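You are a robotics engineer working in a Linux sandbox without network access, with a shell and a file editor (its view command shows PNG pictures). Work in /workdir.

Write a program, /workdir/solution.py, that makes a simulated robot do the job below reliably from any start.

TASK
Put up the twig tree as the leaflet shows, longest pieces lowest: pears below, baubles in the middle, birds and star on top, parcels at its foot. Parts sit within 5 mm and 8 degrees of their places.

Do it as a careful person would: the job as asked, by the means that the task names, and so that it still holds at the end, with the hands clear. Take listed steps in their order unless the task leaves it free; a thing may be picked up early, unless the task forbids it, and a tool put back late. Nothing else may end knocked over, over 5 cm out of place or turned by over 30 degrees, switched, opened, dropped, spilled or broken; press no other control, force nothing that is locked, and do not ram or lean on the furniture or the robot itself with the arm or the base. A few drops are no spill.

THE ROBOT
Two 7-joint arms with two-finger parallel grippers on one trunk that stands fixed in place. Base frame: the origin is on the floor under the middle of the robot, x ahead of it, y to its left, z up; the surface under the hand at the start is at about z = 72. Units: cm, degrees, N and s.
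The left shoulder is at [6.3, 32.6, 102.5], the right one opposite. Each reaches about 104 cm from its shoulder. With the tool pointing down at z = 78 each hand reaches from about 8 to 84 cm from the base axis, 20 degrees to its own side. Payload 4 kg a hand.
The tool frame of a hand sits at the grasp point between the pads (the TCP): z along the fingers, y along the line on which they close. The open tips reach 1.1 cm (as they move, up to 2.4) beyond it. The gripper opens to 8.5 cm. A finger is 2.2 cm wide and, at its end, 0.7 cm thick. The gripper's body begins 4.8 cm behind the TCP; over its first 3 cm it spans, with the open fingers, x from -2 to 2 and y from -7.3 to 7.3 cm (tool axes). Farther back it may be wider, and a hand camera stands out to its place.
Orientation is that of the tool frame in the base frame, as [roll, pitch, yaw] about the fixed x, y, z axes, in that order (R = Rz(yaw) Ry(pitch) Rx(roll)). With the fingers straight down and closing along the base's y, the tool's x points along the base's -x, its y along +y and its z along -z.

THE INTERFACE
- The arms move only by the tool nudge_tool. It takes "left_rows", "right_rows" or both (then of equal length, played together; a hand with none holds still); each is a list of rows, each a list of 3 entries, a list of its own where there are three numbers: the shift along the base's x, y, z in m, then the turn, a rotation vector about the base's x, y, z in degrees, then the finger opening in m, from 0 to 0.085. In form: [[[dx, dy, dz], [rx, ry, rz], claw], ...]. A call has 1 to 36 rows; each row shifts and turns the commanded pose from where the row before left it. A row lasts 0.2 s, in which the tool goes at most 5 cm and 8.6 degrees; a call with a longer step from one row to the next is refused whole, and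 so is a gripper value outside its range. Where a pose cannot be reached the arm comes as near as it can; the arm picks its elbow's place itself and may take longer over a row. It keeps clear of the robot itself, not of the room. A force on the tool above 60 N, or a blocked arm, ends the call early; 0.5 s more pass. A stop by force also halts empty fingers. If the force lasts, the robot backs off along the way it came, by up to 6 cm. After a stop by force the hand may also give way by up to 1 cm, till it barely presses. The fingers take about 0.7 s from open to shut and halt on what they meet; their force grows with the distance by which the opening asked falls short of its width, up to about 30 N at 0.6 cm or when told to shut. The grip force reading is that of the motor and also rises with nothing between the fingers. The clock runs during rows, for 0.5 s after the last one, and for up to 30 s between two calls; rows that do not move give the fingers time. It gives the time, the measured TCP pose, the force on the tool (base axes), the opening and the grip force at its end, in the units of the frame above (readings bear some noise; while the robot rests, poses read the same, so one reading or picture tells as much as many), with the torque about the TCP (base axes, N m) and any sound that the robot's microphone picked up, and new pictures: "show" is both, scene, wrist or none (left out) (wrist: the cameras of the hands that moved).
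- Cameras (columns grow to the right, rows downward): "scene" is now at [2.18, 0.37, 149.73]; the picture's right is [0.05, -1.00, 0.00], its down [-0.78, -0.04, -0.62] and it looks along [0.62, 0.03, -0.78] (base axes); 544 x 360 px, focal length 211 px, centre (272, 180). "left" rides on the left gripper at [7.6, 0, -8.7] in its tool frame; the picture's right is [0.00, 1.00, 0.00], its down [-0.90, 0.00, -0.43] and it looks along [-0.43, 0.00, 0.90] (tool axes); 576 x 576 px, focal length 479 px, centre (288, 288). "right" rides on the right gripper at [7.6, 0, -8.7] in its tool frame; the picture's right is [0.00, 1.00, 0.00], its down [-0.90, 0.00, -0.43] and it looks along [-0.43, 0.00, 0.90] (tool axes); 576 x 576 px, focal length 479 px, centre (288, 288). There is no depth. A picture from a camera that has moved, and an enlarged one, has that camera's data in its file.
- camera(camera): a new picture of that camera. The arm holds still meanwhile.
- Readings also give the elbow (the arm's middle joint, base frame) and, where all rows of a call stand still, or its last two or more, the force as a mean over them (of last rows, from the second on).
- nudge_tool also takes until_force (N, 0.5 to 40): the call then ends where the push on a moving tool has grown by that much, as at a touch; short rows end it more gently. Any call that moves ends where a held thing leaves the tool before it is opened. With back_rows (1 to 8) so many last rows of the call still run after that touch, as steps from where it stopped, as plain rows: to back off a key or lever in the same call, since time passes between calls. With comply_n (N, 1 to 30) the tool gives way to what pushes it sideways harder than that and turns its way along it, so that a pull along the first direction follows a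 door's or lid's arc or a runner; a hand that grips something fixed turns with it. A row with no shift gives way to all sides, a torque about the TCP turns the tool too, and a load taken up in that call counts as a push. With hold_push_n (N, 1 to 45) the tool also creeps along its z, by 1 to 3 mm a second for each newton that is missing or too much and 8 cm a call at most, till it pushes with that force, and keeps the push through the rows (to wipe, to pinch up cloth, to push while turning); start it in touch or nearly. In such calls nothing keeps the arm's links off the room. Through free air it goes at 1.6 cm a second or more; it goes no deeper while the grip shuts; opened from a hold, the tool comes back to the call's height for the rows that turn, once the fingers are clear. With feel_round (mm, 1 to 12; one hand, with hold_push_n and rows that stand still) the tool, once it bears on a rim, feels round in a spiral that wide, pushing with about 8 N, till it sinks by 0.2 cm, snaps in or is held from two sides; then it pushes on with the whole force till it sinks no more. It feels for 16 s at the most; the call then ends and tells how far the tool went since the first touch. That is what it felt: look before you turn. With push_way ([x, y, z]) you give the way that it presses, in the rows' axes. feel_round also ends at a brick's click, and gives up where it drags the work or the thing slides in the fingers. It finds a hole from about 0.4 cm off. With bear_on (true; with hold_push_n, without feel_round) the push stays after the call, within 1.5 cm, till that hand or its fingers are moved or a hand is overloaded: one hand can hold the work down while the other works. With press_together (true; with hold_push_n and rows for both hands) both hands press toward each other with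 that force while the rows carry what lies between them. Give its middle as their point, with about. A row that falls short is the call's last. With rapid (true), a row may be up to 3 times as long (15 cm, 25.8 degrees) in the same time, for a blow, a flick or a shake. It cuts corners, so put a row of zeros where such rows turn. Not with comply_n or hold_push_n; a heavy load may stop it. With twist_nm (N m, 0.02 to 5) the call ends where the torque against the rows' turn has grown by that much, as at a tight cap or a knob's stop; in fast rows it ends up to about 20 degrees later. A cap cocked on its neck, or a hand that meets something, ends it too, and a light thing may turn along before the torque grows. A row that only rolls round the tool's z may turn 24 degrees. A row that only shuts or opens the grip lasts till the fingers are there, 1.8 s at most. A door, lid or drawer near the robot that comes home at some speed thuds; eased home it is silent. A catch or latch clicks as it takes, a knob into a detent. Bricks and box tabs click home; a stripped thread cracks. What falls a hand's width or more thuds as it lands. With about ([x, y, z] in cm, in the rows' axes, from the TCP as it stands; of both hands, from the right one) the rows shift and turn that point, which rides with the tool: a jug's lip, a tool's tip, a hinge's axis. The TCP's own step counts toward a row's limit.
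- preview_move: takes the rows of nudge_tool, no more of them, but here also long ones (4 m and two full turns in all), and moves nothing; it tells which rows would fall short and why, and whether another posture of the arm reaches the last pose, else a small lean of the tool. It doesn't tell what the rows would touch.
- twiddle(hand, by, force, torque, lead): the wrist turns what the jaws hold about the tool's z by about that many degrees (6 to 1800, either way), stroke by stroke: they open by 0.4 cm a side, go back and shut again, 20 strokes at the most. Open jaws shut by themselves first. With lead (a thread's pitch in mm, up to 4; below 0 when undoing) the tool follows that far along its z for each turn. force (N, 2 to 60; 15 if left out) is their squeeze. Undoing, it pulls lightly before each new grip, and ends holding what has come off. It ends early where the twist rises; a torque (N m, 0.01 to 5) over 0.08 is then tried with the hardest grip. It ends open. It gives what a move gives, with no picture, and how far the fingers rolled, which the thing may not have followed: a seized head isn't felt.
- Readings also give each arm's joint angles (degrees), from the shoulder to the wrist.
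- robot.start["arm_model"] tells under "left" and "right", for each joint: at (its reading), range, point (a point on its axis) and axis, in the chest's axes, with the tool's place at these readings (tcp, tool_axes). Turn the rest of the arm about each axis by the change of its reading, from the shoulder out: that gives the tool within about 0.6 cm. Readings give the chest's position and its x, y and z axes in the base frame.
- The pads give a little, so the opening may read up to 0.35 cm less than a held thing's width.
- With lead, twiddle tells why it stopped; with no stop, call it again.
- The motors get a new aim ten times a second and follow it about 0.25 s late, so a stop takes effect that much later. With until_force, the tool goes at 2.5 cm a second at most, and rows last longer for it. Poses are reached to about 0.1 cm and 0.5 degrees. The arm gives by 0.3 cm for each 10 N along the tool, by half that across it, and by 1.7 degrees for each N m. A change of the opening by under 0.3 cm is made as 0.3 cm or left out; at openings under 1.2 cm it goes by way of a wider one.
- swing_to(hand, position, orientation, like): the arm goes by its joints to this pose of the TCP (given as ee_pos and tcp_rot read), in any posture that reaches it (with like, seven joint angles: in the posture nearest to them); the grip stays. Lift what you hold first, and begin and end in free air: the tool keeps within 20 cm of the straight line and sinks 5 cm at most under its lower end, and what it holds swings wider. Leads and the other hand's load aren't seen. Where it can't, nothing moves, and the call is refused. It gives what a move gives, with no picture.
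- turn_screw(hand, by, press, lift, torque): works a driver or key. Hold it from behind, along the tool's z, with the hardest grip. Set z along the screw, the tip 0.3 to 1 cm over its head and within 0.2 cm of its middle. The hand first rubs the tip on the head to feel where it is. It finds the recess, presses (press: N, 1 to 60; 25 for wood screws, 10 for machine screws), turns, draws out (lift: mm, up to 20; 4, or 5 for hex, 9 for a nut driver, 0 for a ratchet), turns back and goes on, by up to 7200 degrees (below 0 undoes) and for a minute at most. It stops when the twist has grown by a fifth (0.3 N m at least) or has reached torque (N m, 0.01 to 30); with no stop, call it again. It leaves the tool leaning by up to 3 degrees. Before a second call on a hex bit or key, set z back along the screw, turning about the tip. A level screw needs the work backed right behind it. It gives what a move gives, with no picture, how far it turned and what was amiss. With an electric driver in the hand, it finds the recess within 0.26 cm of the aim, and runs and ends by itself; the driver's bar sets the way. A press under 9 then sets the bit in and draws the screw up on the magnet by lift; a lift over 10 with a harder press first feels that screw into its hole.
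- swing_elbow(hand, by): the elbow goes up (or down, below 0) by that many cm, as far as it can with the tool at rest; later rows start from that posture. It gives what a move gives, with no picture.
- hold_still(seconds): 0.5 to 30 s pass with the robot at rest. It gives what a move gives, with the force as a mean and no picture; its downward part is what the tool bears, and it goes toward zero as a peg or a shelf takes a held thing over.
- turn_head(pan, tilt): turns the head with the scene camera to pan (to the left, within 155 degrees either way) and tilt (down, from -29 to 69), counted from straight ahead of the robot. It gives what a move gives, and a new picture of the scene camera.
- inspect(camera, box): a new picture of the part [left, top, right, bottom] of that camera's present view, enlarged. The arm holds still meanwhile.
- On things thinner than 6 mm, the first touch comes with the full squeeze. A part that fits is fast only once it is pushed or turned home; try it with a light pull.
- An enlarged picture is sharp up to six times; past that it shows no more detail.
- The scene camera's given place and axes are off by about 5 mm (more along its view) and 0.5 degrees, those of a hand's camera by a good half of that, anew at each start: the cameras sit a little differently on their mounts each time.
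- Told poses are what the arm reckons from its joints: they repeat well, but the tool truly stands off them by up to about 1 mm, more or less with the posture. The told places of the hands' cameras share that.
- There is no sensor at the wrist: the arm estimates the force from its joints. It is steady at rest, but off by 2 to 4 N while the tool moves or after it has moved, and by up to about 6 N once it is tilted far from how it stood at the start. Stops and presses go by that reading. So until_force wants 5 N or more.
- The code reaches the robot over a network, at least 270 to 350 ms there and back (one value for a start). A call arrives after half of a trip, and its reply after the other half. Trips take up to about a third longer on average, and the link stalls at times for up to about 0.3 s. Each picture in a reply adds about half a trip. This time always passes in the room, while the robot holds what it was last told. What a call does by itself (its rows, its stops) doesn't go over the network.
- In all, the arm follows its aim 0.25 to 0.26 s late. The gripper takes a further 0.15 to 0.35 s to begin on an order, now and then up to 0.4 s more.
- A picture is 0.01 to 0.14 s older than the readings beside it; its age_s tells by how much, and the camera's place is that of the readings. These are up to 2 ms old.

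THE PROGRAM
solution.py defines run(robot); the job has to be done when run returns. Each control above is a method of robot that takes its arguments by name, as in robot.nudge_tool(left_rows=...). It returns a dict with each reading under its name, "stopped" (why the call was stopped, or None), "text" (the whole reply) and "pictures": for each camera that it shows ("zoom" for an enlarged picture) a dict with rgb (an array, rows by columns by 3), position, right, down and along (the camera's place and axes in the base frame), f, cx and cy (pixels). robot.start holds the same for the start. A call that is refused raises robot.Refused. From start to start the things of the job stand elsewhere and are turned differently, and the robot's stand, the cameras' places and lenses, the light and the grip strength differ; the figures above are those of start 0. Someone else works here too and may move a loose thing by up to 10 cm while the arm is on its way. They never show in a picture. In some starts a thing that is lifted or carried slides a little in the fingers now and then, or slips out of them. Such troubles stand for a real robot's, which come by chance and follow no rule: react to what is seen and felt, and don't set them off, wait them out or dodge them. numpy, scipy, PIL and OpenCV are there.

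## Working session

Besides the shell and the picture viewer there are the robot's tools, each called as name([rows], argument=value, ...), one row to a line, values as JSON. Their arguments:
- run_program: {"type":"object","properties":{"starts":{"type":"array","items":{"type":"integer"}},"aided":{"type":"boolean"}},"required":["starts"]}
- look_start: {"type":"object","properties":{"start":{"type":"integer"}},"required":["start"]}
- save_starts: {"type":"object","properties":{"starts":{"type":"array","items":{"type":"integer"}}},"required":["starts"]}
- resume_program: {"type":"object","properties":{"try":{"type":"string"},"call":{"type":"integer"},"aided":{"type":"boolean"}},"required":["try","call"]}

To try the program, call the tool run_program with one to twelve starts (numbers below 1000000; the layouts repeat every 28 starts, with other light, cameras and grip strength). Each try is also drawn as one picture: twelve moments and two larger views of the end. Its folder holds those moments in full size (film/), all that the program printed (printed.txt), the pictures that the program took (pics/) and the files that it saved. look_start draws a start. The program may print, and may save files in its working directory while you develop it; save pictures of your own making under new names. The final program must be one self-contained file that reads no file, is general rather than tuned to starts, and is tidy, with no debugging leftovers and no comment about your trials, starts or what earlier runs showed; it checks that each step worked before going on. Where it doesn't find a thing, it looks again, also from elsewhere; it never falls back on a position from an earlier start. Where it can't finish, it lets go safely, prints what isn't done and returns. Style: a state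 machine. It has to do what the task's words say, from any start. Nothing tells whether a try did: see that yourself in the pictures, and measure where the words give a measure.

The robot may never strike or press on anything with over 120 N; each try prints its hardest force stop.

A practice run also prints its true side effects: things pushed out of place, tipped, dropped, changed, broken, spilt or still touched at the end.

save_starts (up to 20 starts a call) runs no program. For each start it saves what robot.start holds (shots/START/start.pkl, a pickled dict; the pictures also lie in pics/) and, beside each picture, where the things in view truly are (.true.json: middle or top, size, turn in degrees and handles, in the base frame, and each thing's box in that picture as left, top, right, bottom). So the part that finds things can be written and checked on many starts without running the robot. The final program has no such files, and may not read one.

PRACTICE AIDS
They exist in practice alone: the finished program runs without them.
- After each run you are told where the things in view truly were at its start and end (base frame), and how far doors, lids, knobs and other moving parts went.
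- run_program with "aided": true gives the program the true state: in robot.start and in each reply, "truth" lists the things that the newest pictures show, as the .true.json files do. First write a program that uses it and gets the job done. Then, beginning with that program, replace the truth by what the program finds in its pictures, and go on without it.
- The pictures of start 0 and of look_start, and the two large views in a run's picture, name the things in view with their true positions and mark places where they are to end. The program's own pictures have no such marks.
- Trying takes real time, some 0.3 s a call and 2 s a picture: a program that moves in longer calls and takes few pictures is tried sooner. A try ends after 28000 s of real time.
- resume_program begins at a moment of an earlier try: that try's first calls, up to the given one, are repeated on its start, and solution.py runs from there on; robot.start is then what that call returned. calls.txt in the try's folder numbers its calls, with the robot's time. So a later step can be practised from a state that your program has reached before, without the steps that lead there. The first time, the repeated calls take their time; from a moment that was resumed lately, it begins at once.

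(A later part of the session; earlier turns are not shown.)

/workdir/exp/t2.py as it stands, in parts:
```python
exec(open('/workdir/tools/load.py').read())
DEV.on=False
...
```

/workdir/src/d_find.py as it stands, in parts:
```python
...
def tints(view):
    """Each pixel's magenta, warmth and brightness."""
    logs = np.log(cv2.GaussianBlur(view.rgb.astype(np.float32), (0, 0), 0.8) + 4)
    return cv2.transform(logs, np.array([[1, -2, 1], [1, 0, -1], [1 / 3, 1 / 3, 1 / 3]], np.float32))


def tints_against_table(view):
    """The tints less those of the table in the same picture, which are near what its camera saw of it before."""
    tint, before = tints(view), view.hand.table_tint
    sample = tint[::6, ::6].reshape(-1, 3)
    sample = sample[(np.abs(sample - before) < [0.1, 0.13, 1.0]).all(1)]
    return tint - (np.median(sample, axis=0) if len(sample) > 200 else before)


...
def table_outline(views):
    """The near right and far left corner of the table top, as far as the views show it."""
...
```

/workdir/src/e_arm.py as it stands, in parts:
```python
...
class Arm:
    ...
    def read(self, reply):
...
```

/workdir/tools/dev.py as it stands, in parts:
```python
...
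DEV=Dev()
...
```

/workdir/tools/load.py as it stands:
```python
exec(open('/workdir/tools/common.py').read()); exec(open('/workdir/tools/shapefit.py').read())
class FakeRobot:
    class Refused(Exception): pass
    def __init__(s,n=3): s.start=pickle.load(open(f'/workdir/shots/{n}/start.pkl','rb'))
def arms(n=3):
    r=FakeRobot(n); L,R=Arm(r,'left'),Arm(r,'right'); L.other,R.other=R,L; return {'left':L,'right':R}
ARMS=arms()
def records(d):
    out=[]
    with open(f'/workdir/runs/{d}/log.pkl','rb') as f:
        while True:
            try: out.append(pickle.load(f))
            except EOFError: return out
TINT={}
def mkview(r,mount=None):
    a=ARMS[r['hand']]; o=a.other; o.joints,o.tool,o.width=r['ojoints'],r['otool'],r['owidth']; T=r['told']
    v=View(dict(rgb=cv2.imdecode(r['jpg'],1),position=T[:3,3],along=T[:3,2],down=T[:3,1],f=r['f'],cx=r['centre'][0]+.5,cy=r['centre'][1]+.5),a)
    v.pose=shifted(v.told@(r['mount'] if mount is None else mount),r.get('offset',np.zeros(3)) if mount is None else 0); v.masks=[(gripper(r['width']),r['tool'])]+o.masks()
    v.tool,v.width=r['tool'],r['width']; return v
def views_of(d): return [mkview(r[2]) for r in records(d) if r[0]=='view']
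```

```bash
cd /workdir; python3 - <<'E'
s=open('tools/load.py').read()
s=s.replace("TINT={}\n","""def set_tints(R):
    for r in [r for r in R if r[0]=='view'][:2]:
        ARMS[r[2]['hand']].table_tint=np.median(tints(mkview(r[2]))[:288].reshape(-1,3),0)
""")
s=s.replace("""            except EOFError: return out""","""            except EOFError:
                set_tints(out); return out""")
open('tools/load.py','w').write(s)
E
cat > exp/t14.py <<'E'
exec(open('/workdir/tools/load.py').read())
DEV.on=False
for d in sys.argv[1:]:
    try: R=[r for r in records(d) if r[0]=='view']
    except Exception as e: print(d,'no',e); continue
    if len(R)<26: continue
    vs=[mkview(r[2]) for r in R[2:26]]
    out=[]
    for h in ('left','right'):
        a=ARMS[h]; mine=[v for v in vs if v.hand is a]
        used=np.array([(tints(v)-tints_against_table(v))[0,0] for v in mine])
        share=[(np.abs(tints(v)[::6,::6].reshape(-1,3)-a.table_tint)<[0.1,0.13,1.0]).all(1).mean() for v in mine]
        out.append('%s t=%s dmax=%s share=%.2f'%(h[0],a.table_tint.round(2),np.abs(used-a.table_tint).max(0).round(2),min(share)))
    print(d,*out,table_outline(vs).ravel(),flush=True)
E
python3 exp/t14.py $(ls runs | grep -E '^02[123]')
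```

```text
021_start48 l t=[-0.07  0.18  4.66] dmax=[0.01 0.04 0.14] share=0.37 r t=[-0.06  0.25  4.69] dmax=[0.02 0.07 0.2 ] share=0.30 [ 25.5 -64.5 104.5  66.5]
021_start50 l t=[-0.05  0.18  4.63] dmax=[0.01 0.03 0.1 ] share=0.28 r t=[-0.05  0.2   4.72] dmax=[0.01 0.05 0.23] share=0.36 [ 25.  -49.5 100.   66.5]
021_start51 l t=[-0.07  0.26  4.86] dmax=[0.01 0.03 0.15] share=0.33 r t=[-0.09  0.24  4.88] dmax=[0.01 0.05 0.17] share=0.31 [ 25.  -59.5 100.   66.5]
021_start53 l t=[-0.07  0.23  4.87] dmax=[0.01 0.04 0.16] share=0.29 r t=[-0.09  0.23  4.88] dmax=[0.01 0.06 0.17] share=0.31 [ 25.  -55.   99.   66.5]
021_start54 l t=[-0.07  0.19  4.77] dmax=[0.01 0.04 0.2 ] share=0.41 r t=[-0.12  0.2   4.81] dmax=[0.02 0.05 0.1 ] share=0.32 [ 25.  -64.5 100.   66.5]
021_start55 l t=[-0.09  0.31  4.74] dmax=[0.01 0.04 0.22] share=0.40 r t=[-0.14  0.3   4.71] dmax=[0.02 0.05 0.07] share=0.25 [ 24.5 -64.5  99.5  66.5]
022_start56 l t=[-0.1   0.29  4.77] dmax=[0.01 0.05 0.17] share=0.30 r t=[-0.1   0.28  4.63] dmax=[0.01 0.06 0.22] share=0.39 [ 25.5 -50.  104.5  66.5]
022_start57 l t=[-0.12  0.28  4.91] dmax=[0.02 0.03 0.19] share=0.37 r t=[-0.12  0.27  4.98] dmax=[0.03 0.07 0.26] share=0.40 [ 25.  -54.5  99.5  66.5]
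022_start58 l t=[-0.08  0.26  4.78] dmax=[0.01 0.04 0.19] share=0.39 r t=[-0.06  0.33  4.93] dmax=[0.01 0.06 0.17] share=0.35 [ 24.5 -59.5  99.5  66.5]
022_start59 l t=[-0.08  0.36  4.86] dmax=[0.01 0.06 0.14] share=0.52 r t=[-0.11  0.23  4.79] dmax=[0.02 0.06 0.12] share=0.36 [ 25.5 -67.  104.5  66.5]
022_start60 l t=[-0.09  0.24  4.84] dmax=[0.01 0.05 0.13] share=0.37 r t=[-0.08  0.29  4.9 ] dmax=[0.01 0.06 0.14] share=0.38 [ 25.5 -59.5 104.5  66.5]
022_start61 l t=[-0.09  0.32  4.54] dmax=[0.01 0.04 0.25] share=0.32 r t=[-0.09  0.28  4.7 ] dmax=[0.02 0.05 0.21] share=0.31 [ 25.  -59.5 104.5  66.5]
022_start62 l t=[-0.09  0.21  4.86] dmax=[0.01 0.04 0.16] share=0.32 r t=[-0.05  0.25  5.09] dmax=[0.02 0.06 0.24] share=0.28 [ 25.5 -60.   99.5  66.5]
022_start63 l t=[-0.12  0.3   4.38] dmax=[0.01 0.05 0.18] share=0.39 r t=[-0.1   0.31  4.54] dmax=[0.02 0.06 0.16] share=0.32 [ 30.5 -64.5 109.   66.5]
022_start66 l t=[-0.08  0.17  4.86] dmax=[0.01 0.04 0.09] share=0.30 r t=[-0.06  0.16  4.92] dmax=[0.01 0.07 0.19] share=0.37 [ 25.  -50.  100.   66.5]
022_start67 l t=[-0.11  0.38  4.78] dmax=[0.01 0.05 0.12] share=0.31 r t=[-0.13  0.29  4.91] dmax=[0.01 0.07 0.07] share=0.40 [ 25.5 -55.  104.5  66.5]
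022_start68 l t=[-0.12  0.21  4.72] dmax=[0.01 0.04 0.26] share=0.34 r t=[-0.1   0.21  4.7 ] dmax=[0.01 0.05 0.21] share=0.38 [ 25.  -55.  100.   66.5]
022_start70 l t=[-0.08  0.17  4.89] dmax=[0.02 0.04 0.19] share=0.32 r t=[-0.04  0.23  4.86] dmax=[0.02 0.06 0.16] share=0.35 [ 25.5 -54.5 104.5  66.5]
023_start64 l t=[-0.09  0.22  4.93] dmax=[0.01 0.04 0.13] share=0.41 r t=[-0.07  0.31  4.66] dmax=[0.01 0.05 0.13] share=0.31 [ 25.5 -65.   99.5  66.5]
023_start65 l t=[-0.07  0.24  4.92] dmax=[0.02 0.05 0.13] share=0.40 r t=[-0.09  0.24  4.79] dmax=[0.03 0.07 0.23] share=0.33 [ 25.  -59.5  99.5  66.5]
023_start69 l t=[-0.13  0.34  4.67] dmax=[0.01 0.04 0.3 ] share=0.43 r t=[-0.11  0.29  4.78] dmax=[0.01 0.05 0.14] share=0.33 [ 25.  -64.5 100.   66.5]
023_start71 l t=[-0.1   0.21  4.81] dmax=[0.01 0.04 0.22] share=0.36 r t=[-0.13  0.06  4.79] dmax=[0.01 0.07 0.18] share=0.32 [ 25.  -54.5  99.5  66.5]
023_start72 l t=[-0.09  0.27  4.74] dmax=[0.01 0.04 0.17] share=0.26 r t=[-0.09  0.22  4.76] dmax=[0.01 0.06 0.16] share=0.39 [ 25.5 -50.  104.5  66.5]
023_start73 l t=[-0.07  0.27  4.71] dmax=[0.01 0.05 0.16] share=0.36 r t=[-0.13  0.28  4.83] dmax=[0.02 0.08 0.16] share=0.37 [ 25.  -55.   99.5  66.5]
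023_start74 l t=[-0.13  0.12  4.67] dmax=[0.01 0.04 0.11] share=0.38 r t=[-0.11  0.18  4.62] dmax=[0.01 0.05 0.15] share=0.22 [ 25.5 -67.  105.   66.5]
023_start75 l t=[-0.08  0.24  4.95] dmax=[0.02 0.05 0.14] share=0.29 r t=[-0.09  0.23  4.95] dmax=[0.02 0.06 0.21] share=0.29 [ 25.5 -59.5 104.5  66.5]
023_start77 l t=[-0.12  0.28  4.8 ] dmax=[0.01 0.04 0.17] share=0.40 r t=[-0.13  0.2   4.68] dmax=[0.02 0.06 0.13] share=0.32 [ 25.  -64.5  99.5  66.5]
023_start80 l t=[-0.08  0.24  4.77] dmax=[0.01 0.03 0.11] share=0.33 r t=[-0.09  0.24  4.78] dmax=[0.01 0.05 0.09] share=0.35 [ 25.  -59.5 100.   66.5]
023_start90 l t=[-0.12  0.24  4.72] dmax=[0.01 0.04 0.21] share=0.32 r t=[-0.11  0.36  4.49] dmax=[0.01 0.06 0.16] share=0.30 [ 25.  -59.5  99.5  66.5]
023_start98 l t=[-0.06  0.26  4.86] dmax=[0.02 0.05 0.17] share=0.33 r t=[-0.07  0.25  4.99] dmax=[0.02 0.07 0.16] share=0.36 [ 25.5 -54.5 104.   66.5]
```

```bash
cd /workdir; cat src/i_work.py
```

```text
# ---------------------------------------------------------------------------
# What the two arms can do: move about, look, take, hand over, seat and put down.
# ---------------------------------------------------------------------------

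GUARD = 12.0


class Astray(Trouble):
    """A thing is not where it was thought to be."""

    def __init__(self, thing):
        super().__init__(f"the {thing.kind.name} is not where it was")
        self.thing = thing


def must(stopped):
    if stopped:
        raise Trouble(f"a move was stopped: {stopped}")


class Worker:
    """The two arms at work in the scene."""

    def __init__(self, robot):
        self.arms = left, right = [Arm(robot, "left"), Arm(robot, "right")]
        left.other, right.other = right, left
        self.scene = Scene()
        self.planner = Planner(self.scene, self.arms)
        self.aim = None

    # Moving.

    def route(self, arm, goal, then=(), tries=None):
        """A way to the goal, if the other arm leaves the hand room there and at the pose that follows.
        Ways are planned for the usual posture, so an arm that has fallen into another is first swung home."""
        if not arm.usual:
            self.swing_home(arm)
        other = Clutter(arm.other.clouds(), free=True)
        if min(other.hand_room(arm, tool) for tool in [goal, *then[:1]]) < 1.5:
            return None
        return Router(arm, goal, self.scene.clutter(more=arm.other.clouds())).route(then, tries)

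    def drive(self, arm, route):
        """Goes along a route, with a rest at each corner. The elbow is swung where a leg asks for it."""
        path = []
        for posture, leg in route:
            if path and (posture is not None or not leg):
                must(arm.play(path))
                DEV.log("drive", arm.name, len(path), gap(arm.tool, path[-1]), arm.joints, round(arm.swivel(arm.joints)))  #D
                off, askew = gap(arm.tool, path[-1])
                if off > 0.8 or askew > 3:
                    raise Trouble(f"the {arm.name} arm fell short of its aim")
                path = []
            if posture is not None:
                arm.set_elbow(posture)
            path += path[-1:] + leg

    def travel(self, arm, goal, then=(), make_way=True):
        """Takes the hand to a pose. If there is no way, the other arm and then this one go home first."""
        self.aim = arm, goal
        for parked in [None] + [arm.other] * make_way + [arm]:
            if parked:
                self.park(parked)
            route = self.route(arm, goal, then, tries=22 if make_way and not parked else None)
            if route:
                return self.drive(arm, route)
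        raise Trouble(f"the {arm.name} arm finds no way")

    def park(self, arm):
        """Takes the arm to its home, in its usual posture."""
        if gap(arm.tool, arm.home)[0] < 1 and abs(arm.swivel(arm.joints) - SWIVEL) < 20:
            return
        route = self.route(arm, arm.home)
        if route:
            self.drive(arm, route)
        else:
            self.swing_home(arm)

    def swing_home(self, arm):
        """Takes the hand up and toward its home by the clearest way, without turning it, and swings the rest."""
        def way(by):
            first = shifted(arm.tool, by)
            above = shifted(first, max(107 - first[2, 3], 0) * EZ)
            aside = shifted(above, 0.5 * (arm.home - above)[:3, 3] * [1, 1, 0])
            return glide(arm.tool, first, 2) + glide(first, above, 2) + glide(above, aside, 2)

        DEV.log("swing home", arm.name, arm.joints)  #D
        clutter = self.scene.clutter(more=arm.other.clouds())
        ways = map(way, [0 * EZ, -7 * arm.tool[:3, 2], *(10 * directions(24)[:12])])
        path = min(ways, key=lambda path: sum((AMPLE - clutter.hand_room(arm, tool)) ** 4 for tool in path))
        must(arm.play(path, until_force=25))
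        arm.swing(shifted(arm.home, 8 * EZ))
        must(arm.slide(arm.home, 4))

    def back_off(self, arm):
        """Draws the hand back or up, whichever is clearer."""
        def room(way):
            return round(min(clutter.hand_room(arm, tool) for tool in glide(arm.tool, way, 1.2)), 1)

        clutter = self.scene.clutter(more=arm.other.clouds())
        ways = [shifted(arm.tool, LIFT * EZ), backed(arm.tool, LIFT)][::1 if arm.load else -1]
        arm.slide(max(ways, key=room), 1.0, until_force=25)

    # Looking.

    def view_from(self, arm, points, distances, azimuths, elevations, across=()):
        """Takes the hand's camera to where it sees these points, from one of these sides (the first are preferred),
        looking across the sight lines from some other eyes if it can. Tells whether it got there."""
        sides = list(itertools.product(distances, azimuths, elevations))
        eyes = [points.mean(0) + distance * bearing(azimuth, elevation) for distance, azimuth, elevation in sides]
        costs = np.array([0.05 * abs(distance - distances[0]) + 0.04 * abs(elevation - elevations[0])
                          for distance, _, elevation in sides])
        for eye in across:
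            costs += 3 * (unit(eyes - points.mean(0)) @ unit(eye - points.mean(0))) ** 2
        for tool in itertools.islice(self.planner.viewpoints(arm, points, eyes, costs), 0, 40, 3):
            route = self.route(arm, tool, tries=22)
            if route:
                self.aim = arm, tool
                self.drive(arm, route)
                return True
        return False

    def views_around(self, centre, distance=28, elevations=(65, 50, 80, 35), radius=np.inf):
        """Pictures of a place from four sides, by the empty hands that get there; enlarged to show this radius."""
        views, points = [], centre + min(radius / 14, 1) * np.vstack([square(3, 0), square(7, 0)])
        for side in (135, 45, -45, -135):
            azimuths = side + np.arange(-30, 31, 15)
            for arm in sorted(self.arms, key=lambda arm: -arm.side * (centre[1] + 0.15 * side)):
                if not arm.load and self.view_from(arm, points, (distance, distance + 7), azimuths, elevations):
                    views.append(arm.picture(centre, radius))
                    break
        return views

    def survey_views(self, round_):
        """Pictures of the whole table, each round from other places."""
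        views, nudge = [], np.array([(0, 0, 0), (5, -7, -3), (-3, 5, 2)][round_ % 3])
        for arm in self.arms:
            self.park(arm.other)
            for k, x in enumerate((36, 48, 60, 70)):
                for y in (46, 28, 10)[::-1 if k % 2 else 1]:
                    lean = turn(EY * -(15 if x + nudge[0] > 62 else 0))
                    stations = (pose(nudge * [1, arm.side, 1] + (x, y * arm.side, z), lean @ DOWN) for z in (100, 107))
                    clutter = self.scene.clutter()
                    routes = (self.route(arm, s, tries=12) for s in stations if clutter.hand_room(arm, s) > 2)
                    route = next(filter(None, routes), None)
                    if route:
                        self.drive(arm, route)
                        views.append(arm.picture())
        return views

    def confirm(self, thing, views, slack=None):
        """Fits a resting thing anew. Tells whether it is there, or None if the views show too little of it."""
        slack = slack or ((0.4, 0.4, 0.06, 0.3, 0.3, 8) if thing.upright else (0.4, 0.4, 0.08, 4, 4, 8))
        body = Body(*thing.solid, best_views(views, *thing.solid, 4), slack)
        locate([body], self.scene.solids([thing]))
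        if body.seen < GLIMPSE:
            return None
        if body.score > CONFIRMED:
            thing.pose = thing.kind.like(body.pose, thing.pose)
        return body.score > CONFIRMED

    def examine(self, part):
        """Finds which way up a small part lies, from enlarged pictures."""
        views = self.views_around(part.centre, 25, (30, 40, 50, 62, 76), 3.2)
        found = find_turn(part, views, self.scene.solids([part]))
        DEV.log("EXAMINE", part.kind.name, len(views), round(found.merit, 2), found.upright, found.pose[2, :3], part.pose[2, :3], found.centre - part.centre)  #D
        if len(views) > 1 and found.merit > CONFIRMED:
            part.pose, part.upright = found.pose, found.upright
            part.settle()

    def take_stock(self, views, low, high, top=82, least=LIKELY):
        """Checks what is known to lie in a part of the table against new pictures, and looks there for the rest."""
        scene = self.scene
        low, high = np.maximum(low, scene.table[0]), np.minimum(high, scene.table[1])
        for thing in [scene.base] * bool(scene.base) + [t for t in scene.things if t.kind in RACKS] + scene.loose:
            if table_margin((low, high), thing.centre) > 0 and self.confirm(thing, views) is False:
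                self.find_again(thing, views, low - 10 * thing.kind.flat, high + 10 * thing.kind.flat)
        for wanted, bottom, top in (([BASE] + RACKS, 73, 77.5), ([LEAFLET], 73, 80), (PARTS, 72.15, top)):
            wanted = self.missing(wanted)
            if wanted:
                found = search(views, (*low, bottom), (*high, top), scene.table, wanted, scene.things)
                DEV.log("found", [(t.kind.name, round(t.merit, 2), t.pose[:3, 3]) for t in found], "of", len(wanted))  #D
                scene.add([thing for thing in found if thing.merit > least])

    def find_again(self, thing, views, low, high):
        """Forgets a part that is gone from its place; the base or a rack is followed to its new place."""
        scene = self.scene
        if not thing.kind.flat:
            return scene.things.remove(thing)
        riders = scene.tree if thing is scene.base else [thing]
        known = [other for other in scene.things if other.kind.flat and other not in riders]
        for found in search(views, (*low, 73), (*high, 77.5), scene.table, [thing.kind], known):
            motion = found.pose @ inv(thing.pose)
            for rider in riders:
                rider.pose = motion @ rider.pose

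    def missing(self, kinds):
        kinds = list(kinds)
        for thing in self.scene.things + [arm.load for arm in self.arms if arm.load]:
            if thing.kind in kinds:
                kinds.remove(thing.kind)
        return kinds

    def base_views(self, arm, base):
        """Pictures of the base from the robot's side of it, in ways that differ widely."""
        self.park(arm.other)
        points, views = apply(base.pose, ring(7, 2, 6)), []
        for swing, elevation in ((-65, 40), (-30, 72), (0, 38), (45, 52), (0, 84)):
            azimuths = 180 + arm.side * swing + np.array([0, -12, 12])
            if self.view_from(arm, points, (27, 33), azimuths, np.minimum(elevation + np.array([0, 8, -6, 16]), 88)):
                views.append(arm.picture())
        return views

    def calibrate(self, views):
        """Finds the table and the base in these views, and adjusts both hands so that they see the base alike."""
        table = table_outline(views)
        base = next(iter(search(views, (*table[0], 73), (*table[1], 77.5), table, [BASE], [])), None)
        if not base:
            raise Trouble("the base is not to be seen")
        places = [arm.sight_base(base, self.base_views(arm, base)) for arm in self.arms]
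        if gap(*places)[0] > 0.8:
            raise Trouble("the base has moved")
        middle = np.r_[np.mean(places, axis=0)[:2, 3], TABLE]
        for arm, place in zip(self.arms, places):
            arm.offset = middle - place[:3, 3]
            arm.tool = shifted(arm.tool, arm.offset)
        DEV.log("offsets", [arm.offset for arm in self.arms], [yaw_of(p) for p in places])  #D
        for view in views:
            view.pose = view.hand.corrected(view.told)
        base.pose = yawed(yaw_of(places[0]), middle)
        self.scene.table = table
        self.scene.add([base])

    def held_body(self, arm, views):
        """What the arm holds, ready to be fitted: the pads fix it across, but it may slide and turn along them."""
        if not arm.holds_on():
            raise Trouble(f"the {arm.load.kind.name} has slipped out")
        across, askew = (0.04, 0.6) if arm.hold.flush else (0.08, 5.0)
        return Body(arm.load.kind.shape, arm.tool @ inv(arm.hold.squared()), views,
                    (0.25, across, 0.25, askew, 6, askew), arm.tool[:3, :3], arm.hold.spot)

    @staticmethod
    def bearer_body(step, views):
        """The part that a step's part goes on, ready to be fitted. The joints below it leave it some play."""
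        bearer, joint = step.parent.part, step.offset[:3, 3]
        slack = (0.25, 0.25, 0.1, 0.4, 0.4, 2) if bearer.kind is BASE else (0.3, 0.3, 0.15, 1, 1, 3)
        return Body(bearer.kind.shape, levelled(bearer.pose, joint), views, slack, pivot=joint)

    def measure(self, arm, views, step=None):
        """Finds how a part sits in the arm's hand and, for a step, where its place is. Tells whether it is seen."""
        bodies = [self.held_body(arm, views)] + ([self.bearer_body(step, views)] if step else [])
        locate(bodies, self.scene.solids([step and step.parent.part]), [view for view in views if view.hand is not arm])
        if step and bodies[1].score > DOUBTFUL:
            step.parent.part.pose = bodies[1].pose
        elif step and bodies[1].seen > 2 * GLIMPSE:
            raise Astray(step.parent.part)
        if bodies[0].score > DOUBTFUL:
            arm.hold = arm.hold.found_at(inv(arm.load.kind.like(bodies[0].pose, bodies[0].first)) @ arm.tool)
        return bodies[0].score > DOUBTFUL

    # Handling.

    @staticmethod
    def close_in(arm, grasp):
        """Brings the open fingers in along their length."""
        near = backed(grasp, 4)
        must(arm.play(glide(arm.tool, near, 1) + glide(near, grasp, 0.5), until_force=GUARD))

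    @staticmethod
    def close_on(arm, thing, hold):
        """Shuts the fingers, and checks by their opening that they have the thing."""
        arm.grip(0)
        DEV.log("grip", arm.name, thing.kind.name, hold.width, arm.width, arm.force)  #D
        if not max(hold.width - 0.5, 0.2) < arm.width < hold.width + 0.5:
            arm.grip(hold.gape)
            raise Trouble(f"the fingers missed the {thing.kind.name}")
        arm.load, arm.hold = thing, hold

    def let_go(self, arm, back=STANDOFF):
        """Opens the fingers and draws them back."""
        arm.grip(arm.hold.gape)
        arm.load = None
        must(arm.slide(backed(arm.tool, back), 1.5))

    def take(self, pick):
        """Looks at a thing from near by and grips it. Does nothing, and tells so, if it lies otherwise than planned."""
        _, arm, thing, hold = pick
        planned = thing.pose @ hold.tool
        arm.opening = hold.gape
        self.travel(arm, backed(planned, STANDOFF), [planned, shifted(planned, LIFT * EZ)])
        if not self.confirm(thing, [arm.picture(thing.centre, thing.kind.shape.radius + 2)]):
            raise Astray(thing)
        grasp = lifted_clear(thing.pose @ hold.tool, hold.width, hold.gape, TABLE + 0.12)
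        if gap(grasp, planned)[0] > 0.5 or gap(grasp, planned)[1] > 6:
            return False
        self.close_in(arm, grasp)
        self.close_on(arm, thing, hold.found_at(inv(thing.pose) @ grasp))
        return True

    def lift(self, arm):
        self.scene.things.remove(arm.load)
        first = shifted(arm.tool, 2 * EZ)
        must(arm.play(glide(arm.tool, first, 0.5) + glide(first, shifted(arm.tool, LIFT * EZ), 1.3)))

    def draw_base(self, arm, site):
        """Takes most of the weight off the held base, draws it to the site and lets go."""
        base, start = self.scene.base, arm.tool
        end = shifted(start, (site - base.pose[:3, 3]) * [1, 1, 0])
        up, over = shifted(start, 0.7 * EZ), shifted(end, 0.7 * EZ)
        arm.play(glide(start, up, 0.3) + glide(up, over, 0.8) + glide(over, end, 0.3) + [end] * 2)
        self.scene.move_tree(pose((arm.tool - start)[:3, 3] * [1, 1, 0]))
        self.let_go(arm, STANDOFF + 3)
        if not self.confirm(base, [arm.picture()], (0.6, 0.6, 0.06, 0.2, 0.2, 8)):
            raise Astray(base)

    def hand_over(self, giver, exchange):
        taker, thing, taken = giver.other, giver.load, exchange.taken
        shape, meeting = thing.kind.shape, exchange.place @ giver.hold.tool
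        self.travel(giver, meeting, [backed(meeting, STANDOFF)])
        self.measure(giver, [giver.picture()])
        taker.opening = taken.gape
        planned = giver.load_pose @ taken.tool
        self.travel(taker, backed(planned, STANDOFF), make_way=False)
        views = [taker.picture(apply(giver.load_pose, shape.centre), shape.radius + 1.5), giver.picture()]
        body = Body(shape, giver.load_pose, views, (0.25, 0.25, 0.25, 5, 5, 5), pivot=giver.hold.spot)
        locate([body], self.scene.solids(), views[1:])
        if body.score < DOUBTFUL or not giver.holds_on():
            raise Trouble(f"the {thing.kind.name} is not held as it should be")
        place = thing.kind.like(body.pose, body.first)
        giver.hold = giver.hold.found_at(inv(place) @ views[1].pose @ inv(CAMERA @ giver.mount))
        grasp = place @ taken.tool
        giving_hand = Clutter([(apply(place @ giver.hold.tool, gripper(giver.width).skin(0.6)), 0.0)], free=True)
        if min(giving_hand.room(gripper(taken.gape), backed(grasp, by)) for by in (0, 2, 4)) < 0.1:
            raise Trouble(f"the {thing.kind.name} has moved too close to the fingers that hold it")
        self.close_in(taker, grasp)
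        self.close_on(taker, thing, taken)
        self.let_go(giver)

    def watch(self, arm, step, earlier):
        """Takes the other hand to where it sees the joint from the side, and otherwise than in the earlier views.
        Tells whether it could."""
        joint = apply(step.place, (0, 0, 0.3))
        points = np.vstack([joint + ring(1.0, 0.3, 6), joint + ring(1.0, step.depth + 0.6, 6)])
        eyes = [(arm.tool @ CAMERA)[:3, 3]] + [view.eye for view in earlier]
        return self.view_from(arm.other, points, (26, 32, 21), range(0, 360, 15), (18, 28, 38, 48), eyes)

    @staticmethod
    def side_views(arm, step, watched):
        middle = apply(step.place, step.kind.shape.centre * [0.6, 0, 0.5])
        return [arm.other.picture(middle, 0.6 * step.kind.shape.radius + 2.5)] if watched else []

    def joint_views(self, arm, step, watched):
        return [arm.picture()] + self.side_views(arm, step, watched)

    def line_up(self, arm, step, watched, earlier):
        """Moves the held part till it is seen to hover right over its joint."""
        for _ in range(5):
            if not self.measure(arm, self.joint_views(arm, step, watched) + earlier, step):
                raise Trouble(f"the {step.kind.name} is not held as it should be")
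            if self.scene.clutter().room(gripper(arm.hold.gape), step.place @ arm.hold.tool, table=False) < -0.05:
                raise Trouble(f"the {step.kind.name} has slid so that the fingers would not fit in")
            off, askew = gap(arm.load_pose, step.hover)
            DEV.log("hover", show(inv(step.hover) @ arm.load_pose))  #D
            if off < 0.25 and askew < 2.5:
                return
            must(arm.slide(step.hover @ arm.hold.tool, 0.5))
            earlier = []
        raise Trouble(f"the {step.kind.name} cannot be lined up")

    def seat(self, arm, step):
        """Lines the held part up over its place by sight, pushes it home and lets go. Returns views of the result."""
        part, watched, seat = arm.load, False, step.place @ arm.hold.tool
        self.travel(arm, shifted(seat, LIFT * EZ), [seat])
        self.measure(arm, [arm.picture()], step)
        for misses in range(3):
            must(arm.slide(step.hover @ arm.hold.tool, 0.5, until_force=GUARD))
            earlier = self.side_views(arm, step, watched)
            watched = self.watch(arm, step, earlier) or watched
            self.line_up(arm, step, watched, earlier)
            if self.push_home(arm, step, feel=misses > 0):
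                seen = self.measure(arm, self.joint_views(arm, step, watched), step)
                if seen and gap(arm.load_pose, step.place)[0] < 0.25:
                    break
            must(arm.slide(shifted(arm.tool, (step.hover - arm.load_pose)[2, 3] * EZ), 0.4))
        else:
            raise Trouble(f"the {part.kind.name} does not go in")
        part.pose, part.upright = arm.load_pose, True
        self.scene.things.append(part)
        self.let_go(arm, 5)
        return self.joint_views(arm, step, watched)

    @staticmethod
    def push_home(arm, step, feel):
        """Lowers the held part into its joint; on the rim it may feel round for the hole. Tells whether it went in."""
        seat = step.place @ arm.hold.tool
        start = shifted(seat, (step.depth + 0.4) * EZ)
        stopped = arm.play([start] * 2 + glide(start, shifted(seat, -0.08 * EZ), 0.2), until_force=8)
        DEV.log("push", stopped, show(inv(step.place) @ arm.load_pose), arm.force)  #D
        if stopped and feel and step.kind not in ORNAMENTS and arm.tool[2, 3] - seat[2, 3] > 0.15:
            arm.play([arm.tool] * 2, hold_push_n=8, feel_round=4, push_way=[0, 0, -1])
            DEV.log("feel", show(inv(step.place) @ arm.load_pose), arm.force, DEV.reply["text"][:300])  #D
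        return arm.tool[2, 3] - seat[2, 3] < 0.2

    def sits_right(self, part, step, views):
        """Fits a part, and the one that bears it, to the pictures. Tells whether it sits in its place."""
        bodies = [Body(*part.solid, views, (0.25, 0.25, 0.2, 3, 3, 3), pivot=(0, 0, 0)), self.bearer_body(step, views)]
        locate(bodies, self.scene.solids([part, step.parent.part]), views[1:])
        for thing, body in zip((part, step.parent.part), bodies):
            if body.score > DOUBTFUL:
                thing.pose = thing.kind.like(body.pose, thing.pose)
        DEV.log("SITS", part.kind.name, show(inv(step.place) @ part.kind.like(part.pose, step.place)))  #D
        return bodies[0].score > DOUBTFUL and step.takes(part.pose)

    def still_sits(self, step, views):
        """Whether a step's part is seen in its place; None if the views show too little of it."""
        step.part.pose = step.kind.like(step.place, step.part.pose)
        there = self.confirm(step.part, views, (0.25, 0.25, 0.2, 2, 2, 3))
        DEV.log("INSPECT", step.kind.name, there, show(inv(step.place) @ step.kind.like(step.part.pose, step.place)))  #D
        return there and step.takes(step.part.pose)

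    def sight_tree(self, views):
        """Finds where the tree now stands, and lets the views give way a little till they agree about it."""
        scene, base, before = self.scene, self.scene.base, self.scene.base.pose
        if self.confirm(base, views, (0.3, 0.3, 0.1, 0.3, 0.3, 3)) is False:
            self.find_again(base, views, before[:2, 3] - 22, before[:2, 3] + 22)
        else:
            motion, base.pose = base.pose @ inv(before), before
            scene.move_tree(motion)
        fit([Body(*part.solid, views, FIXED) for part in scene.tree], (0.4, 0.2, 0.1),
            loose=[([view], VIEW_SLACK) for view in views], count=60)

    def inspect_tree(self):
        """Looks at the tree from all round, and once more from other sides if anything seems amiss.
        What no longer sits in its place is looked for, and counts as loose again."""
        scene = self.scene
        top = max(part.centre[2] for part in scene.tree) + 4
        middle = np.r_[scene.base.pose[:2, 3], (TABLE + top) / 2]
        views, doubted = [], [step for step in scene.steps[1:] if step.part]
        for distance, elevations in ((33, (35, 45, 25, 55)), (28, (60, 50, 70))):
            latest = self.views_around(middle, distance, elevations)
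            views += latest
            self.sight_tree(latest)
            doubted = [step for step in doubted if self.still_sits(step, latest) is False]
            if not doubted:
                break
        for step in scene.steps[::-1]:
            step.sound = step not in doubted
            if not step.sound and not any(above.part and above.parent is step for above in scene.steps):
                step.part = None
        self.take_stock(views, middle[:2] - 16, middle[:2] + 16, top + 2)

    def put_down(self, arm, site):
        self.measure(arm, [arm.picture()])
        hold, place = self.planner.resting_place(arm, site)
        thing, tool = arm.load, place @ hold.tool
        self.travel(arm, shifted(tool, LIFT * EZ), [tool])
        arm.slide(shifted(tool, -0.1 * EZ), 0.5, until_force=6)
        if not arm.holds_on():
            raise Trouble(f"the {thing.kind.name} has slipped out")
        thing.pose, thing.upright = place, place[2, 2] > 0.99
        self.scene.add([thing])
        self.let_go(arm)
        if not self.confirm(thing, [arm.picture(thing.centre, thing.kind.shape.radius + 2)]):
            raise Astray(thing)
```

```bash
cd /workdir; cat src/f_route.py src/g_scene.py; cat tools/inject.py tools/drop.py; grep -h "TROUBLE" runs/02[123]*/out.txt | sed 's/^[^!]*//' | sort | uniq -c | sort -rn | head -50
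```

```text
# ---------------------------------------------------------------------------
# Keeping clear of things, and finding ways through the air.
# ---------------------------------------------------------------------------

AMPLE = 3.0
ROBOT_FRONT = 17.0


class Clutter:
    """What stands around, as clouds of (points, pad): each point keeps things off by its pad.
    Unless it is `free`, the table and the robot's trunk count as well."""

    def __init__(self, clouds, free=False):
        self.free = free
        self.points = np.vstack([points for points, _ in clouds]).astype(np.float32)
        self.pads = np.concatenate([np.full(len(points), pad, np.float32) for points, pad in clouds])
        self.squares = (self.points ** 2).sum(1)

    def room(self, shape, place, table=True):
        """How far a shape at this pose stays from everything, up to AMPLE."""
        centre = apply(place, shape.centre).astype(np.float32)
        near = self.squares - 2 * self.points @ centre + centre @ centre < (shape.radius + AMPLE + self.pads) ** 2
        local, pads = apply(inv(place), self.points[near]), self.pads[near]
        near = (np.abs(local - shape.centre) - shape.half).max(1, initial=0) < AMPLE + pads
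        room = (shape.heights(local[near]) - pads[near]).min(initial=AMPLE)
        if self.free:
            return float(room)
        low = apply(place, shape.firm_points).min(0)
        return float(min(room, low[0] - ROBOT_FRONT, low[2] - TABLE if table else AMPLE))

    def arm_room(self, spine):
        high = self.points[:, 2] + self.pads > spine[:, 2].min() - 6 - AMPLE
        spans = cdist(spine, self.points[high]) - self.pads[high]
        return float(min(spans.min(initial=99), spine[:, 2].min() - TABLE) - 6)

    def hand_room(self, arm, tool):
        """The room around a hand at this pose, with what it carries."""
        room = self.room(gripper(max(arm.width, arm.opening)), tool)
        return min(room, self.room(arm.load.kind.shape, tool @ inv(arm.hold.tool))) if arm.load else room


class Router:
    """Finds a way for an arm to a goal. A route is a list of legs, each a posture to set out from and a path."""

    def __init__(self, arm, goal, clutter):
        self.arm, self.start, self.goal, self.clutter = arm, arm.tool, goal, clutter
        self.ends = [(end, max(clutter.hand_room(arm, end), -1)) for end in (arm.tool, goal)]
        self.arm_need = min(1.0, clutter.arm_room(arm.spine(arm.tool, arm.joints)) - 0.3)
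        self._lines = {}

    def line(self, a, b):
        """The straight path between two poses, rolling so that the last joint keeps off its stop; None if blocked."""
        def clear(tool):
            need = min(room - 0.2 * abs(room) + (gap(tool, end)[0] / 14) ** 3 for end, room in self.ends)
            return self.clutter.hand_room(arm, tool) > min(need, 1.5) - 0.03

        arm, key = self.arm, a.tobytes() + b.tobytes()
        if key not in self._lines:
            rolls = arm.postures([a, b])[:, 6]
            if a is self.start:
                rolls[0] = arm.joints[6]
            laps = round((arm.side * (rolls[1] - rolls[0]) - swing_and_roll(a, b)[1]) / 360)
            path = glide(a, b, laps=laps)
            within_reach = joint_room(arm.postures(path) * [1, 1, 1, 1, 1, 1, 0]).min() > -12
            self._lines[key] = path if within_reach and all(map(clear, glide(a, b, 2.0, 6, laps))) else None
        return self._lines[key]

    def detours(self):
        """Lists of poses to pass through, the plain ones first."""
        def raised(end, z, back):
            inward = unit((centre - end[:3, 3]) * [1, 1, 0])
            return shifted(end, back * inward + max(z - end[2, 3], 0) * EZ)

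        start, goal, rng = self.start, self.goal, np.random.default_rng(0)
        centre, top = np.array([40, 30 * self.arm.side, 100]), max(start[2, 3], goal[2, 3])
        yield []
        for z, back in ((top, 0), (top + 5, 0), (top + 10, 0), (top + 5, 10), (top + 16, 5), (top + 10, 20), (106, 12)):
            first, last = raised(start, z, back), raised(goal, z, back)
            yield from ([first], [last], [first, last])
        moves = [far * way for way in [EZ, *directions(40)[:24]] for far in (7, 16)]
        firsts = [way for way in [backed(start, 8)] + [shifted(start, by) for by in moves] if self.line(start, way)]
        lasts = [way for way in [backed(goal, 8)] + [shifted(goal, by) for by in moves] if self.line(way, goal)]
        for k in range(240 if firsts and lasts else 0):
            first, last = firsts[rng.integers(len(firsts))], lasts[rng.integers(len(lasts))]
            middle = centre + rng.uniform(-1, 1, 3) * [14, 30, 12]
            between = [[], [pose(middle, start[:3, :3]), pose(middle, goal[:3, :3])],
                       [raised(end, *rng.uniform((95, 0), (114, 15))) for end in (first, last)],
                       [pose(middle, DOWN @ turn(EZ * rng.uniform(-180, 180)))]]
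            yield [first, *between[k % 4], last]

    def leg(self, joints, tool, path):
        """A posture at this pose from which the arm follows the path well, and the posture at its end; or None."""
        arm, ways = self.arm, []
        swivel = arm.swivel(joints)
        for wanted in (None, SWIVEL, 80, 35):
            start = joints
            if wanted and abs(wanted - swivel) > 10:
                guess = joints + wrap(arm.postures(tool, wanted) - arm.postures(tool, swivel))
                start = (arm.follow(guess, [tool] * 2) or [None])[-1]
            elif wanted:
                continue
            postures = start is not None and arm.follow(start, path)
            passed = [(tool, start), *zip(path[::-2], postures[::-2])] if postures else []
            if passed and all(self.clutter.arm_room(arm.spine(*stance)) > self.arm_need for stance in passed):
                ways.append((max(abs(arm.swivel(q) - SWIVEL) for q in postures[::-3]), start, postures[-1]))
                if ways[-1][0] < 28:
                    break
        stray, start, end = min(ways, key=lambda way: way[0], default=(np.inf, None, None))
        return (None if start is joints else start, end) if stray < max(46, abs(swivel - SWIVEL) + 3) else None

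    def legs(self, joints, tool, path):
        """The legs along a path, and the posture at its end; or None. A long path may be taken in halves."""
        leg = self.leg(joints, tool, path)
        if leg:
            return [(leg[0], path)], leg[1]
        half = len(path) // 2
        first = half > 6 and self.legs(joints, tool, path[:half])
        second = first and self.legs(first[1], path[half - 1], path[half:])
        return (first[0] + second[0], second[1]) if second else None

    def route(self, then=(), tries=None):
        """A route from whose end the arm can go on through the poses `then`; or None. Its last leg has no path."""
        onward = [tool for a, b in zip([self.goal, *then], then) for tool in glide(a, b)] or [self.goal]
        for between in itertools.islice(self.detours(), tries):
            between = [corner for corner in between if min(max(gap(corner, end)) for end, _ in self.ends) > 0.01]
            corners = [self.start, *between, self.goal]
            if not all(self.line(a, b) for a, b in zip(corners, corners[1:])):
                continue
            joints, route = self.arm.joints, []
            for a, b in zip(corners, corners[1:]):
                found = self.legs(joints, a, self.line(a, b))
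                if not found:
                    break
                route, joints = route + found[0], found[1]
            last = found and self.leg(joints, self.goal, onward)
            if last:
                return route + [(last[0], [])]
        return None
# ---------------------------------------------------------------------------
# What is known about the table.
# ---------------------------------------------------------------------------

PARTS = [step.kind for step in leaflet_steps()[1:]]
UNSURVEYED = np.array(list(itertools.product(range(28, 108, 4), (-SPAN, SPAN), range(74, 102, 4))), float)
UNSEARCHED = np.array(list(itertools.product(range(28, 108, 4), range(-SPAN, SPAN, 4), [80])), float)


class Thing:
    """A thing: its kind, its pose, and how well the pictures bear that out. While it is held, its pose is stale."""

    def __init__(self, kind, place, merit=0.0, upright=False):
        self.kind, self.pose, self.merit, self.upright = kind, place, merit, upright

    @property
    def solid(self):
        return self.kind.shape, self.pose

    @property
    def centre(self):
        return apply(self.pose, self.kind.shape.centre)

    @property
    def cloud(self):
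        spacing, pad = (1.4, 0.6) if self.kind is LEAFLET else (0.7, 0.05) if self.kind.flat else (0.45, 0.05)
        return apply(self.pose, self.kind.shape.skin(spacing)), pad

    def overlaps(self, other):
        """Whether the two cannot both be there. A peg may be in a socket, and a part some way in the base."""
        def within(a, b):
            inside = b.kind.shape.heights(apply(inv(b.pose) @ a.pose, a.kind.probes)) < 0
            return (inside & (a.kind.probe_paints != STEEL)).mean() > (0.4 if b.kind is BASE else 0.2)

        near = np.linalg.norm(self.centre - other.centre) < self.kind.shape.radius + other.kind.shape.radius
        return near and (within(self, other) or within(other, self))

    def settle(self):
        """Sets it on the table top, or down into the holder, if it seems to be about there."""
        above = apply(self.pose, self.kind.shape.firm_points)[:, 2].min() - TABLE
        if self.upright and abs(self.pose[2, 3] - RACK_TOP) < 0.25:
            self.pose = shifted(self.pose, (RACK_TOP - self.pose[2, 3]) * EZ)
        elif above < 0.3:
            self.pose = shifted(self.pose, -above * EZ)


class Scene:
    """The things that rest on the table, and the steps with the parts that have been seated."""

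    def __init__(self):
        self.table, self.things, self.steps = None, [], leaflet_steps()

    @property
    def base(self):
        return self.steps[0].part

    @property
    def tree(self):
        return [step.part for step in self.steps if step.part]

    @property
    def loose(self):
        return [thing for thing in self.things if not thing.kind.flat and thing not in self.tree]

    def add(self, things):
        for thing in things:
            thing.settle()
            self.things.append(thing)
            if thing.kind is BASE:
                self.steps[0].part = thing

    def open_steps(self):
        """The steps that may be taken next."""
        waiting = [step for step in self.steps if not step.part]
        return [step for step in waiting if step.stage == waiting[0].stage]

    def claim(self):
        """Counts the parts that are found to sit in a place as seated there."""
        for step, part in itertools.product(self.steps[1:], self.loose):
            if not step.part and step.parent.part and part.kind is step.kind and step.takes(part.pose):
                step.part, step.sound = part, True

    def holds_for(self, thing):
        """The holds to pick a thing up by. One that is in a joint of the tree would jam if drawn out by its far end."""
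        in_joint = any(step.parent.part and gap(step.place, thing.pose)[0] < 2 for step in self.steps[1:])
        return thing.kind.firm_holds if in_joint else thing.kind.holds

    def solids(self, without=()):
        return [thing.solid for thing in self.things if thing not in without]

    def clutter(self, without=(), more=()):
        unknown = [(UNSURVEYED, 0.0)] + [(UNSEARCHED, 2.0)] * (self.table is None)
        return Clutter([thing.cloud for thing in self.things if thing not in without] + unknown + list(more))

    def clouds_to_come(self, stage):
        """The parts that are not yet on the tree, but will be before this stage is over."""
        return [Thing(step.kind, step.place).cloud for step in self.steps if not step.part and step.stage <= stage]

    def move_tree(self, motion):
        for part in self.tree:
            part.pose = motion @ part.pose
_carry=Job.carry; _choose=Job.choose; DROPS=collections.Counter(); RNG=np.random.default_rng(5); N=[0]
def carry(s):
    arm=s.holder; w=s.worker; t=arm.load
    if s.step and t.kind in SMALL and DROPS[t.kind]<(1 if t.kind in PARCELS else 3) and t.upright:
        DROPS[t.kind]+=1
        spots=list(itertools.islice(s.planner.free_spots(arm,s.scene.base.pose[:3,3]),5)); spot=min(spots,key=lambda p:abs(p[1])+2*abs(p[0]-55))
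        h=RNG.uniform(4.5,6.5); a=RNG.uniform(0,360)
        for k in range(6):
            tool=pose(spot+h*EZ,turn(bearing(a+60*k)*50)@arm.tool[:3,:3])
            if s.scene.clutter().hand_room(arm,tool)>1 and arm.ease(tool)>8: break
        else: tool=pose(spot+(h+3)*EZ,arm.tool[:3,:3])
        w.travel(arm,tool); arm.grip(5); arm.slide(backed(arm.tool,4)); DEV.log('TESTDROP',t.kind.name,spot)
        raise Trouble('test drop')
    return _carry(s)
def choose(s):
    N[0]+=1
    if N[0] in (9,14) and not s.holder:
        arm=s.arms[N[0]%2]; s.worker.park(arm); T=pose((42,40*arm.side,98),DOWN); q=arm.postures(T)
        if N[0]==9: q[4]=wrap(q[4]+180); q[5]*=-1; q[6]=wrap(q[6]+180)
        else: q=arm.postures(T,-10); q[0]=wrap(q[0]+180); q[1]*=-1; q[2]=wrap(q[2]+180)
        arm.call('swing_to',hand=arm.name,position=T[:3,3].tolist(),orientation=Rotation.from_matrix(T[:3,:3]).as_euler('xyz',degrees=True).tolist(),like=q.tolist())
        DEV.log('TESTODD',arm.name,arm.joints,arm.usual)
    return _choose(s)
Job.carry=carry; Job.choose=choose; MOST_TROUBLES=60
def run(robot):
    job=Job(robot); w=job.worker; sc=job.scene; rng=np.random.default_rng(int(robot.start['left_ee_pos'][0]*100))
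    job.prepare(); job.survey()
    parts=[t for t in sc.loose if t.kind in ORNAMENTS]+[t for t in sc.loose if t.kind in PARCELS]
    queue=list(parts); done=0
    while queue and done<14:
        t=queue.pop(0)
        try:
            pick=job.planner.any_pick(t)
            if np.isinf(pick.cost): DEV.log('no pick',t.kind.name); continue
            if not w.take(pick): 
                pick=job.planner.any_pick(t)
                if not w.take(pick): continue
            arm=pick.arm; w.lift(arm); done+=1
            spots=list(itertools.islice(job.planner.free_spots(arm,sc.base.pose[:3,3]),5)); spot=min(spots,key=lambda s:abs(s[1])+2*abs(s[0]-52))
            h=rng.uniform(6,13); a=rng.uniform(0,360)
            tool=pose(spot+h*EZ,turn(bearing(a)*rng.uniform(15,35))@arm.tool[:3,:3])
            try: w.travel(arm,tool)
            except Trouble: w.travel(arm,pose(spot+h*EZ,arm.tool[:3,:3]))
            arm.grip(5); arm.load=None; w.back_off(arm)
            centre=spot+EZ
            wide=w.views_around(centre); before=list(sc.things)
            w.take_stock(wide,centre[:2]-22,centre[:2]+22)
            new=[x for x in sc.things if x not in before and x.kind is t.kind]
            DEV.log('DROP',t.kind.name,h,spot,[(x.merit,x.upright,x.pose[:3,3],x.pose[:3,2]) for x in new])
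            if not new: continue
            x=new[0]; zoomed=[]; points=x.centre+square(2,0)
            for side in (135,45,-45,-135):
                for a in sorted(w.arms,key=lambda a:-a.side*(x.centre[1]+0.15*side)):
                    if w.view_from(a,points,(24,30),side+np.arange(-30,31,15),(40,50,60)):
                        zoomed.append(a.picture(x.centre,3)); break
            DEV.dump(('drop',t.kind.name,dict(wide=[v.n for v in wide],zoomed=[v.n for v in zoomed],pose=x.pose,upright=x.upright,merit=x.merit,table=sc.table,known=[(k.kind.name,k.pose) for k in sc.things if k is not x],truth=DEV.reply.get('truth'))))
            if x.kind in ORNAMENTS and t in parts: queue.append(x)
        except Trouble as e:
            DEV.log('!! TROUBLE',e)
            for a in w.arms:
                if a.load: a.grip(5); a.load=None
            if w.aim: w.back_off(w.aim[0])
      9 !! TROUBLE the medium branch is not where it was 
      5 !! TROUBLE the short branch is not where it was 
      3 !! TROUBLE the short branch has moved too close to the fingers that hold it 
      3 !! TROUBLE the right arm fell short of its aim 
      3 !! TROUBLE the medium branch has moved too close to the fingers that hold it 
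      2 !! TROUBLE the white parcel is not where it was 
      2 !! TROUBLE the star is not where it was 
      2 !! TROUBLE the pear does not go in 
      2 !! TROUBLE the long branch is not where it was 
      2 !! TROUBLE the fingers missed the short branch 
      2 !! TROUBLE the fingers missed the long branch 
      2 !! TROUBLE the bird is not where it was 
      2 !! TROUBLE the base is not where it was 
      2 !! TROUBLE a move was stopped: stopped in row 6 (left hand): the held thing left the tool; the commanded pose is now the measured one 
      1 !! TROUBLE the right elbow has swung the wrong way 
      1 !! TROUBLE the red parcel is not where it was 
      1 !! TROUBLE the pear is not where it was 
      1 !! TROUBLE the long branch has moved too close to the fingers that hold it 
      1 !! TROUBLE the long branch cannot be lined up 
      1 !! TROUBLE the left elbow has swung the wrong way 
      1 !! TROUBLE the fingers missed the white parcel 
      1 !! TROUBLE the fingers missed the red parcel 
      1 !! TROUBLE the fingers missed the medium branch 
      1 !! TROUBLE the fingers missed the bird 
      1 !! TROUBLE the fingers missed the bauble 
      1 !! TROUBLE the fingers missed the base 
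      1 !! TROUBLE the bauble is not where it was 
      1 !! TROUBLE a move was stopped: stopped in row 7 (right hand): the held thing left the tool; the commanded pose is now the measured one 
      1 !! TROUBLE a move was stopped: stopped in row 5 (right hand): the held thing left the tool; the commanded pose is now the measured one 
      1 !! TROUBLE a move was stopped: stopped in row 4 (right hand): the held thing left the tool; the commanded pose is now the measured one 
      1 !! TROUBLE a move was stopped: stopped in row 4 (left hand): the held thing left the tool; the commanded pose is now the measured one 
      1 !! TROUBLE a move was stopped: stopped in row 14 (right hand): the held thing left the tool; the commanded pose is now the measured one 
      1 !! TROUBLE a move was stopped: stopped in row 1 (right hand): the held thing left the tool; the commanded pose is now the measured one 
```

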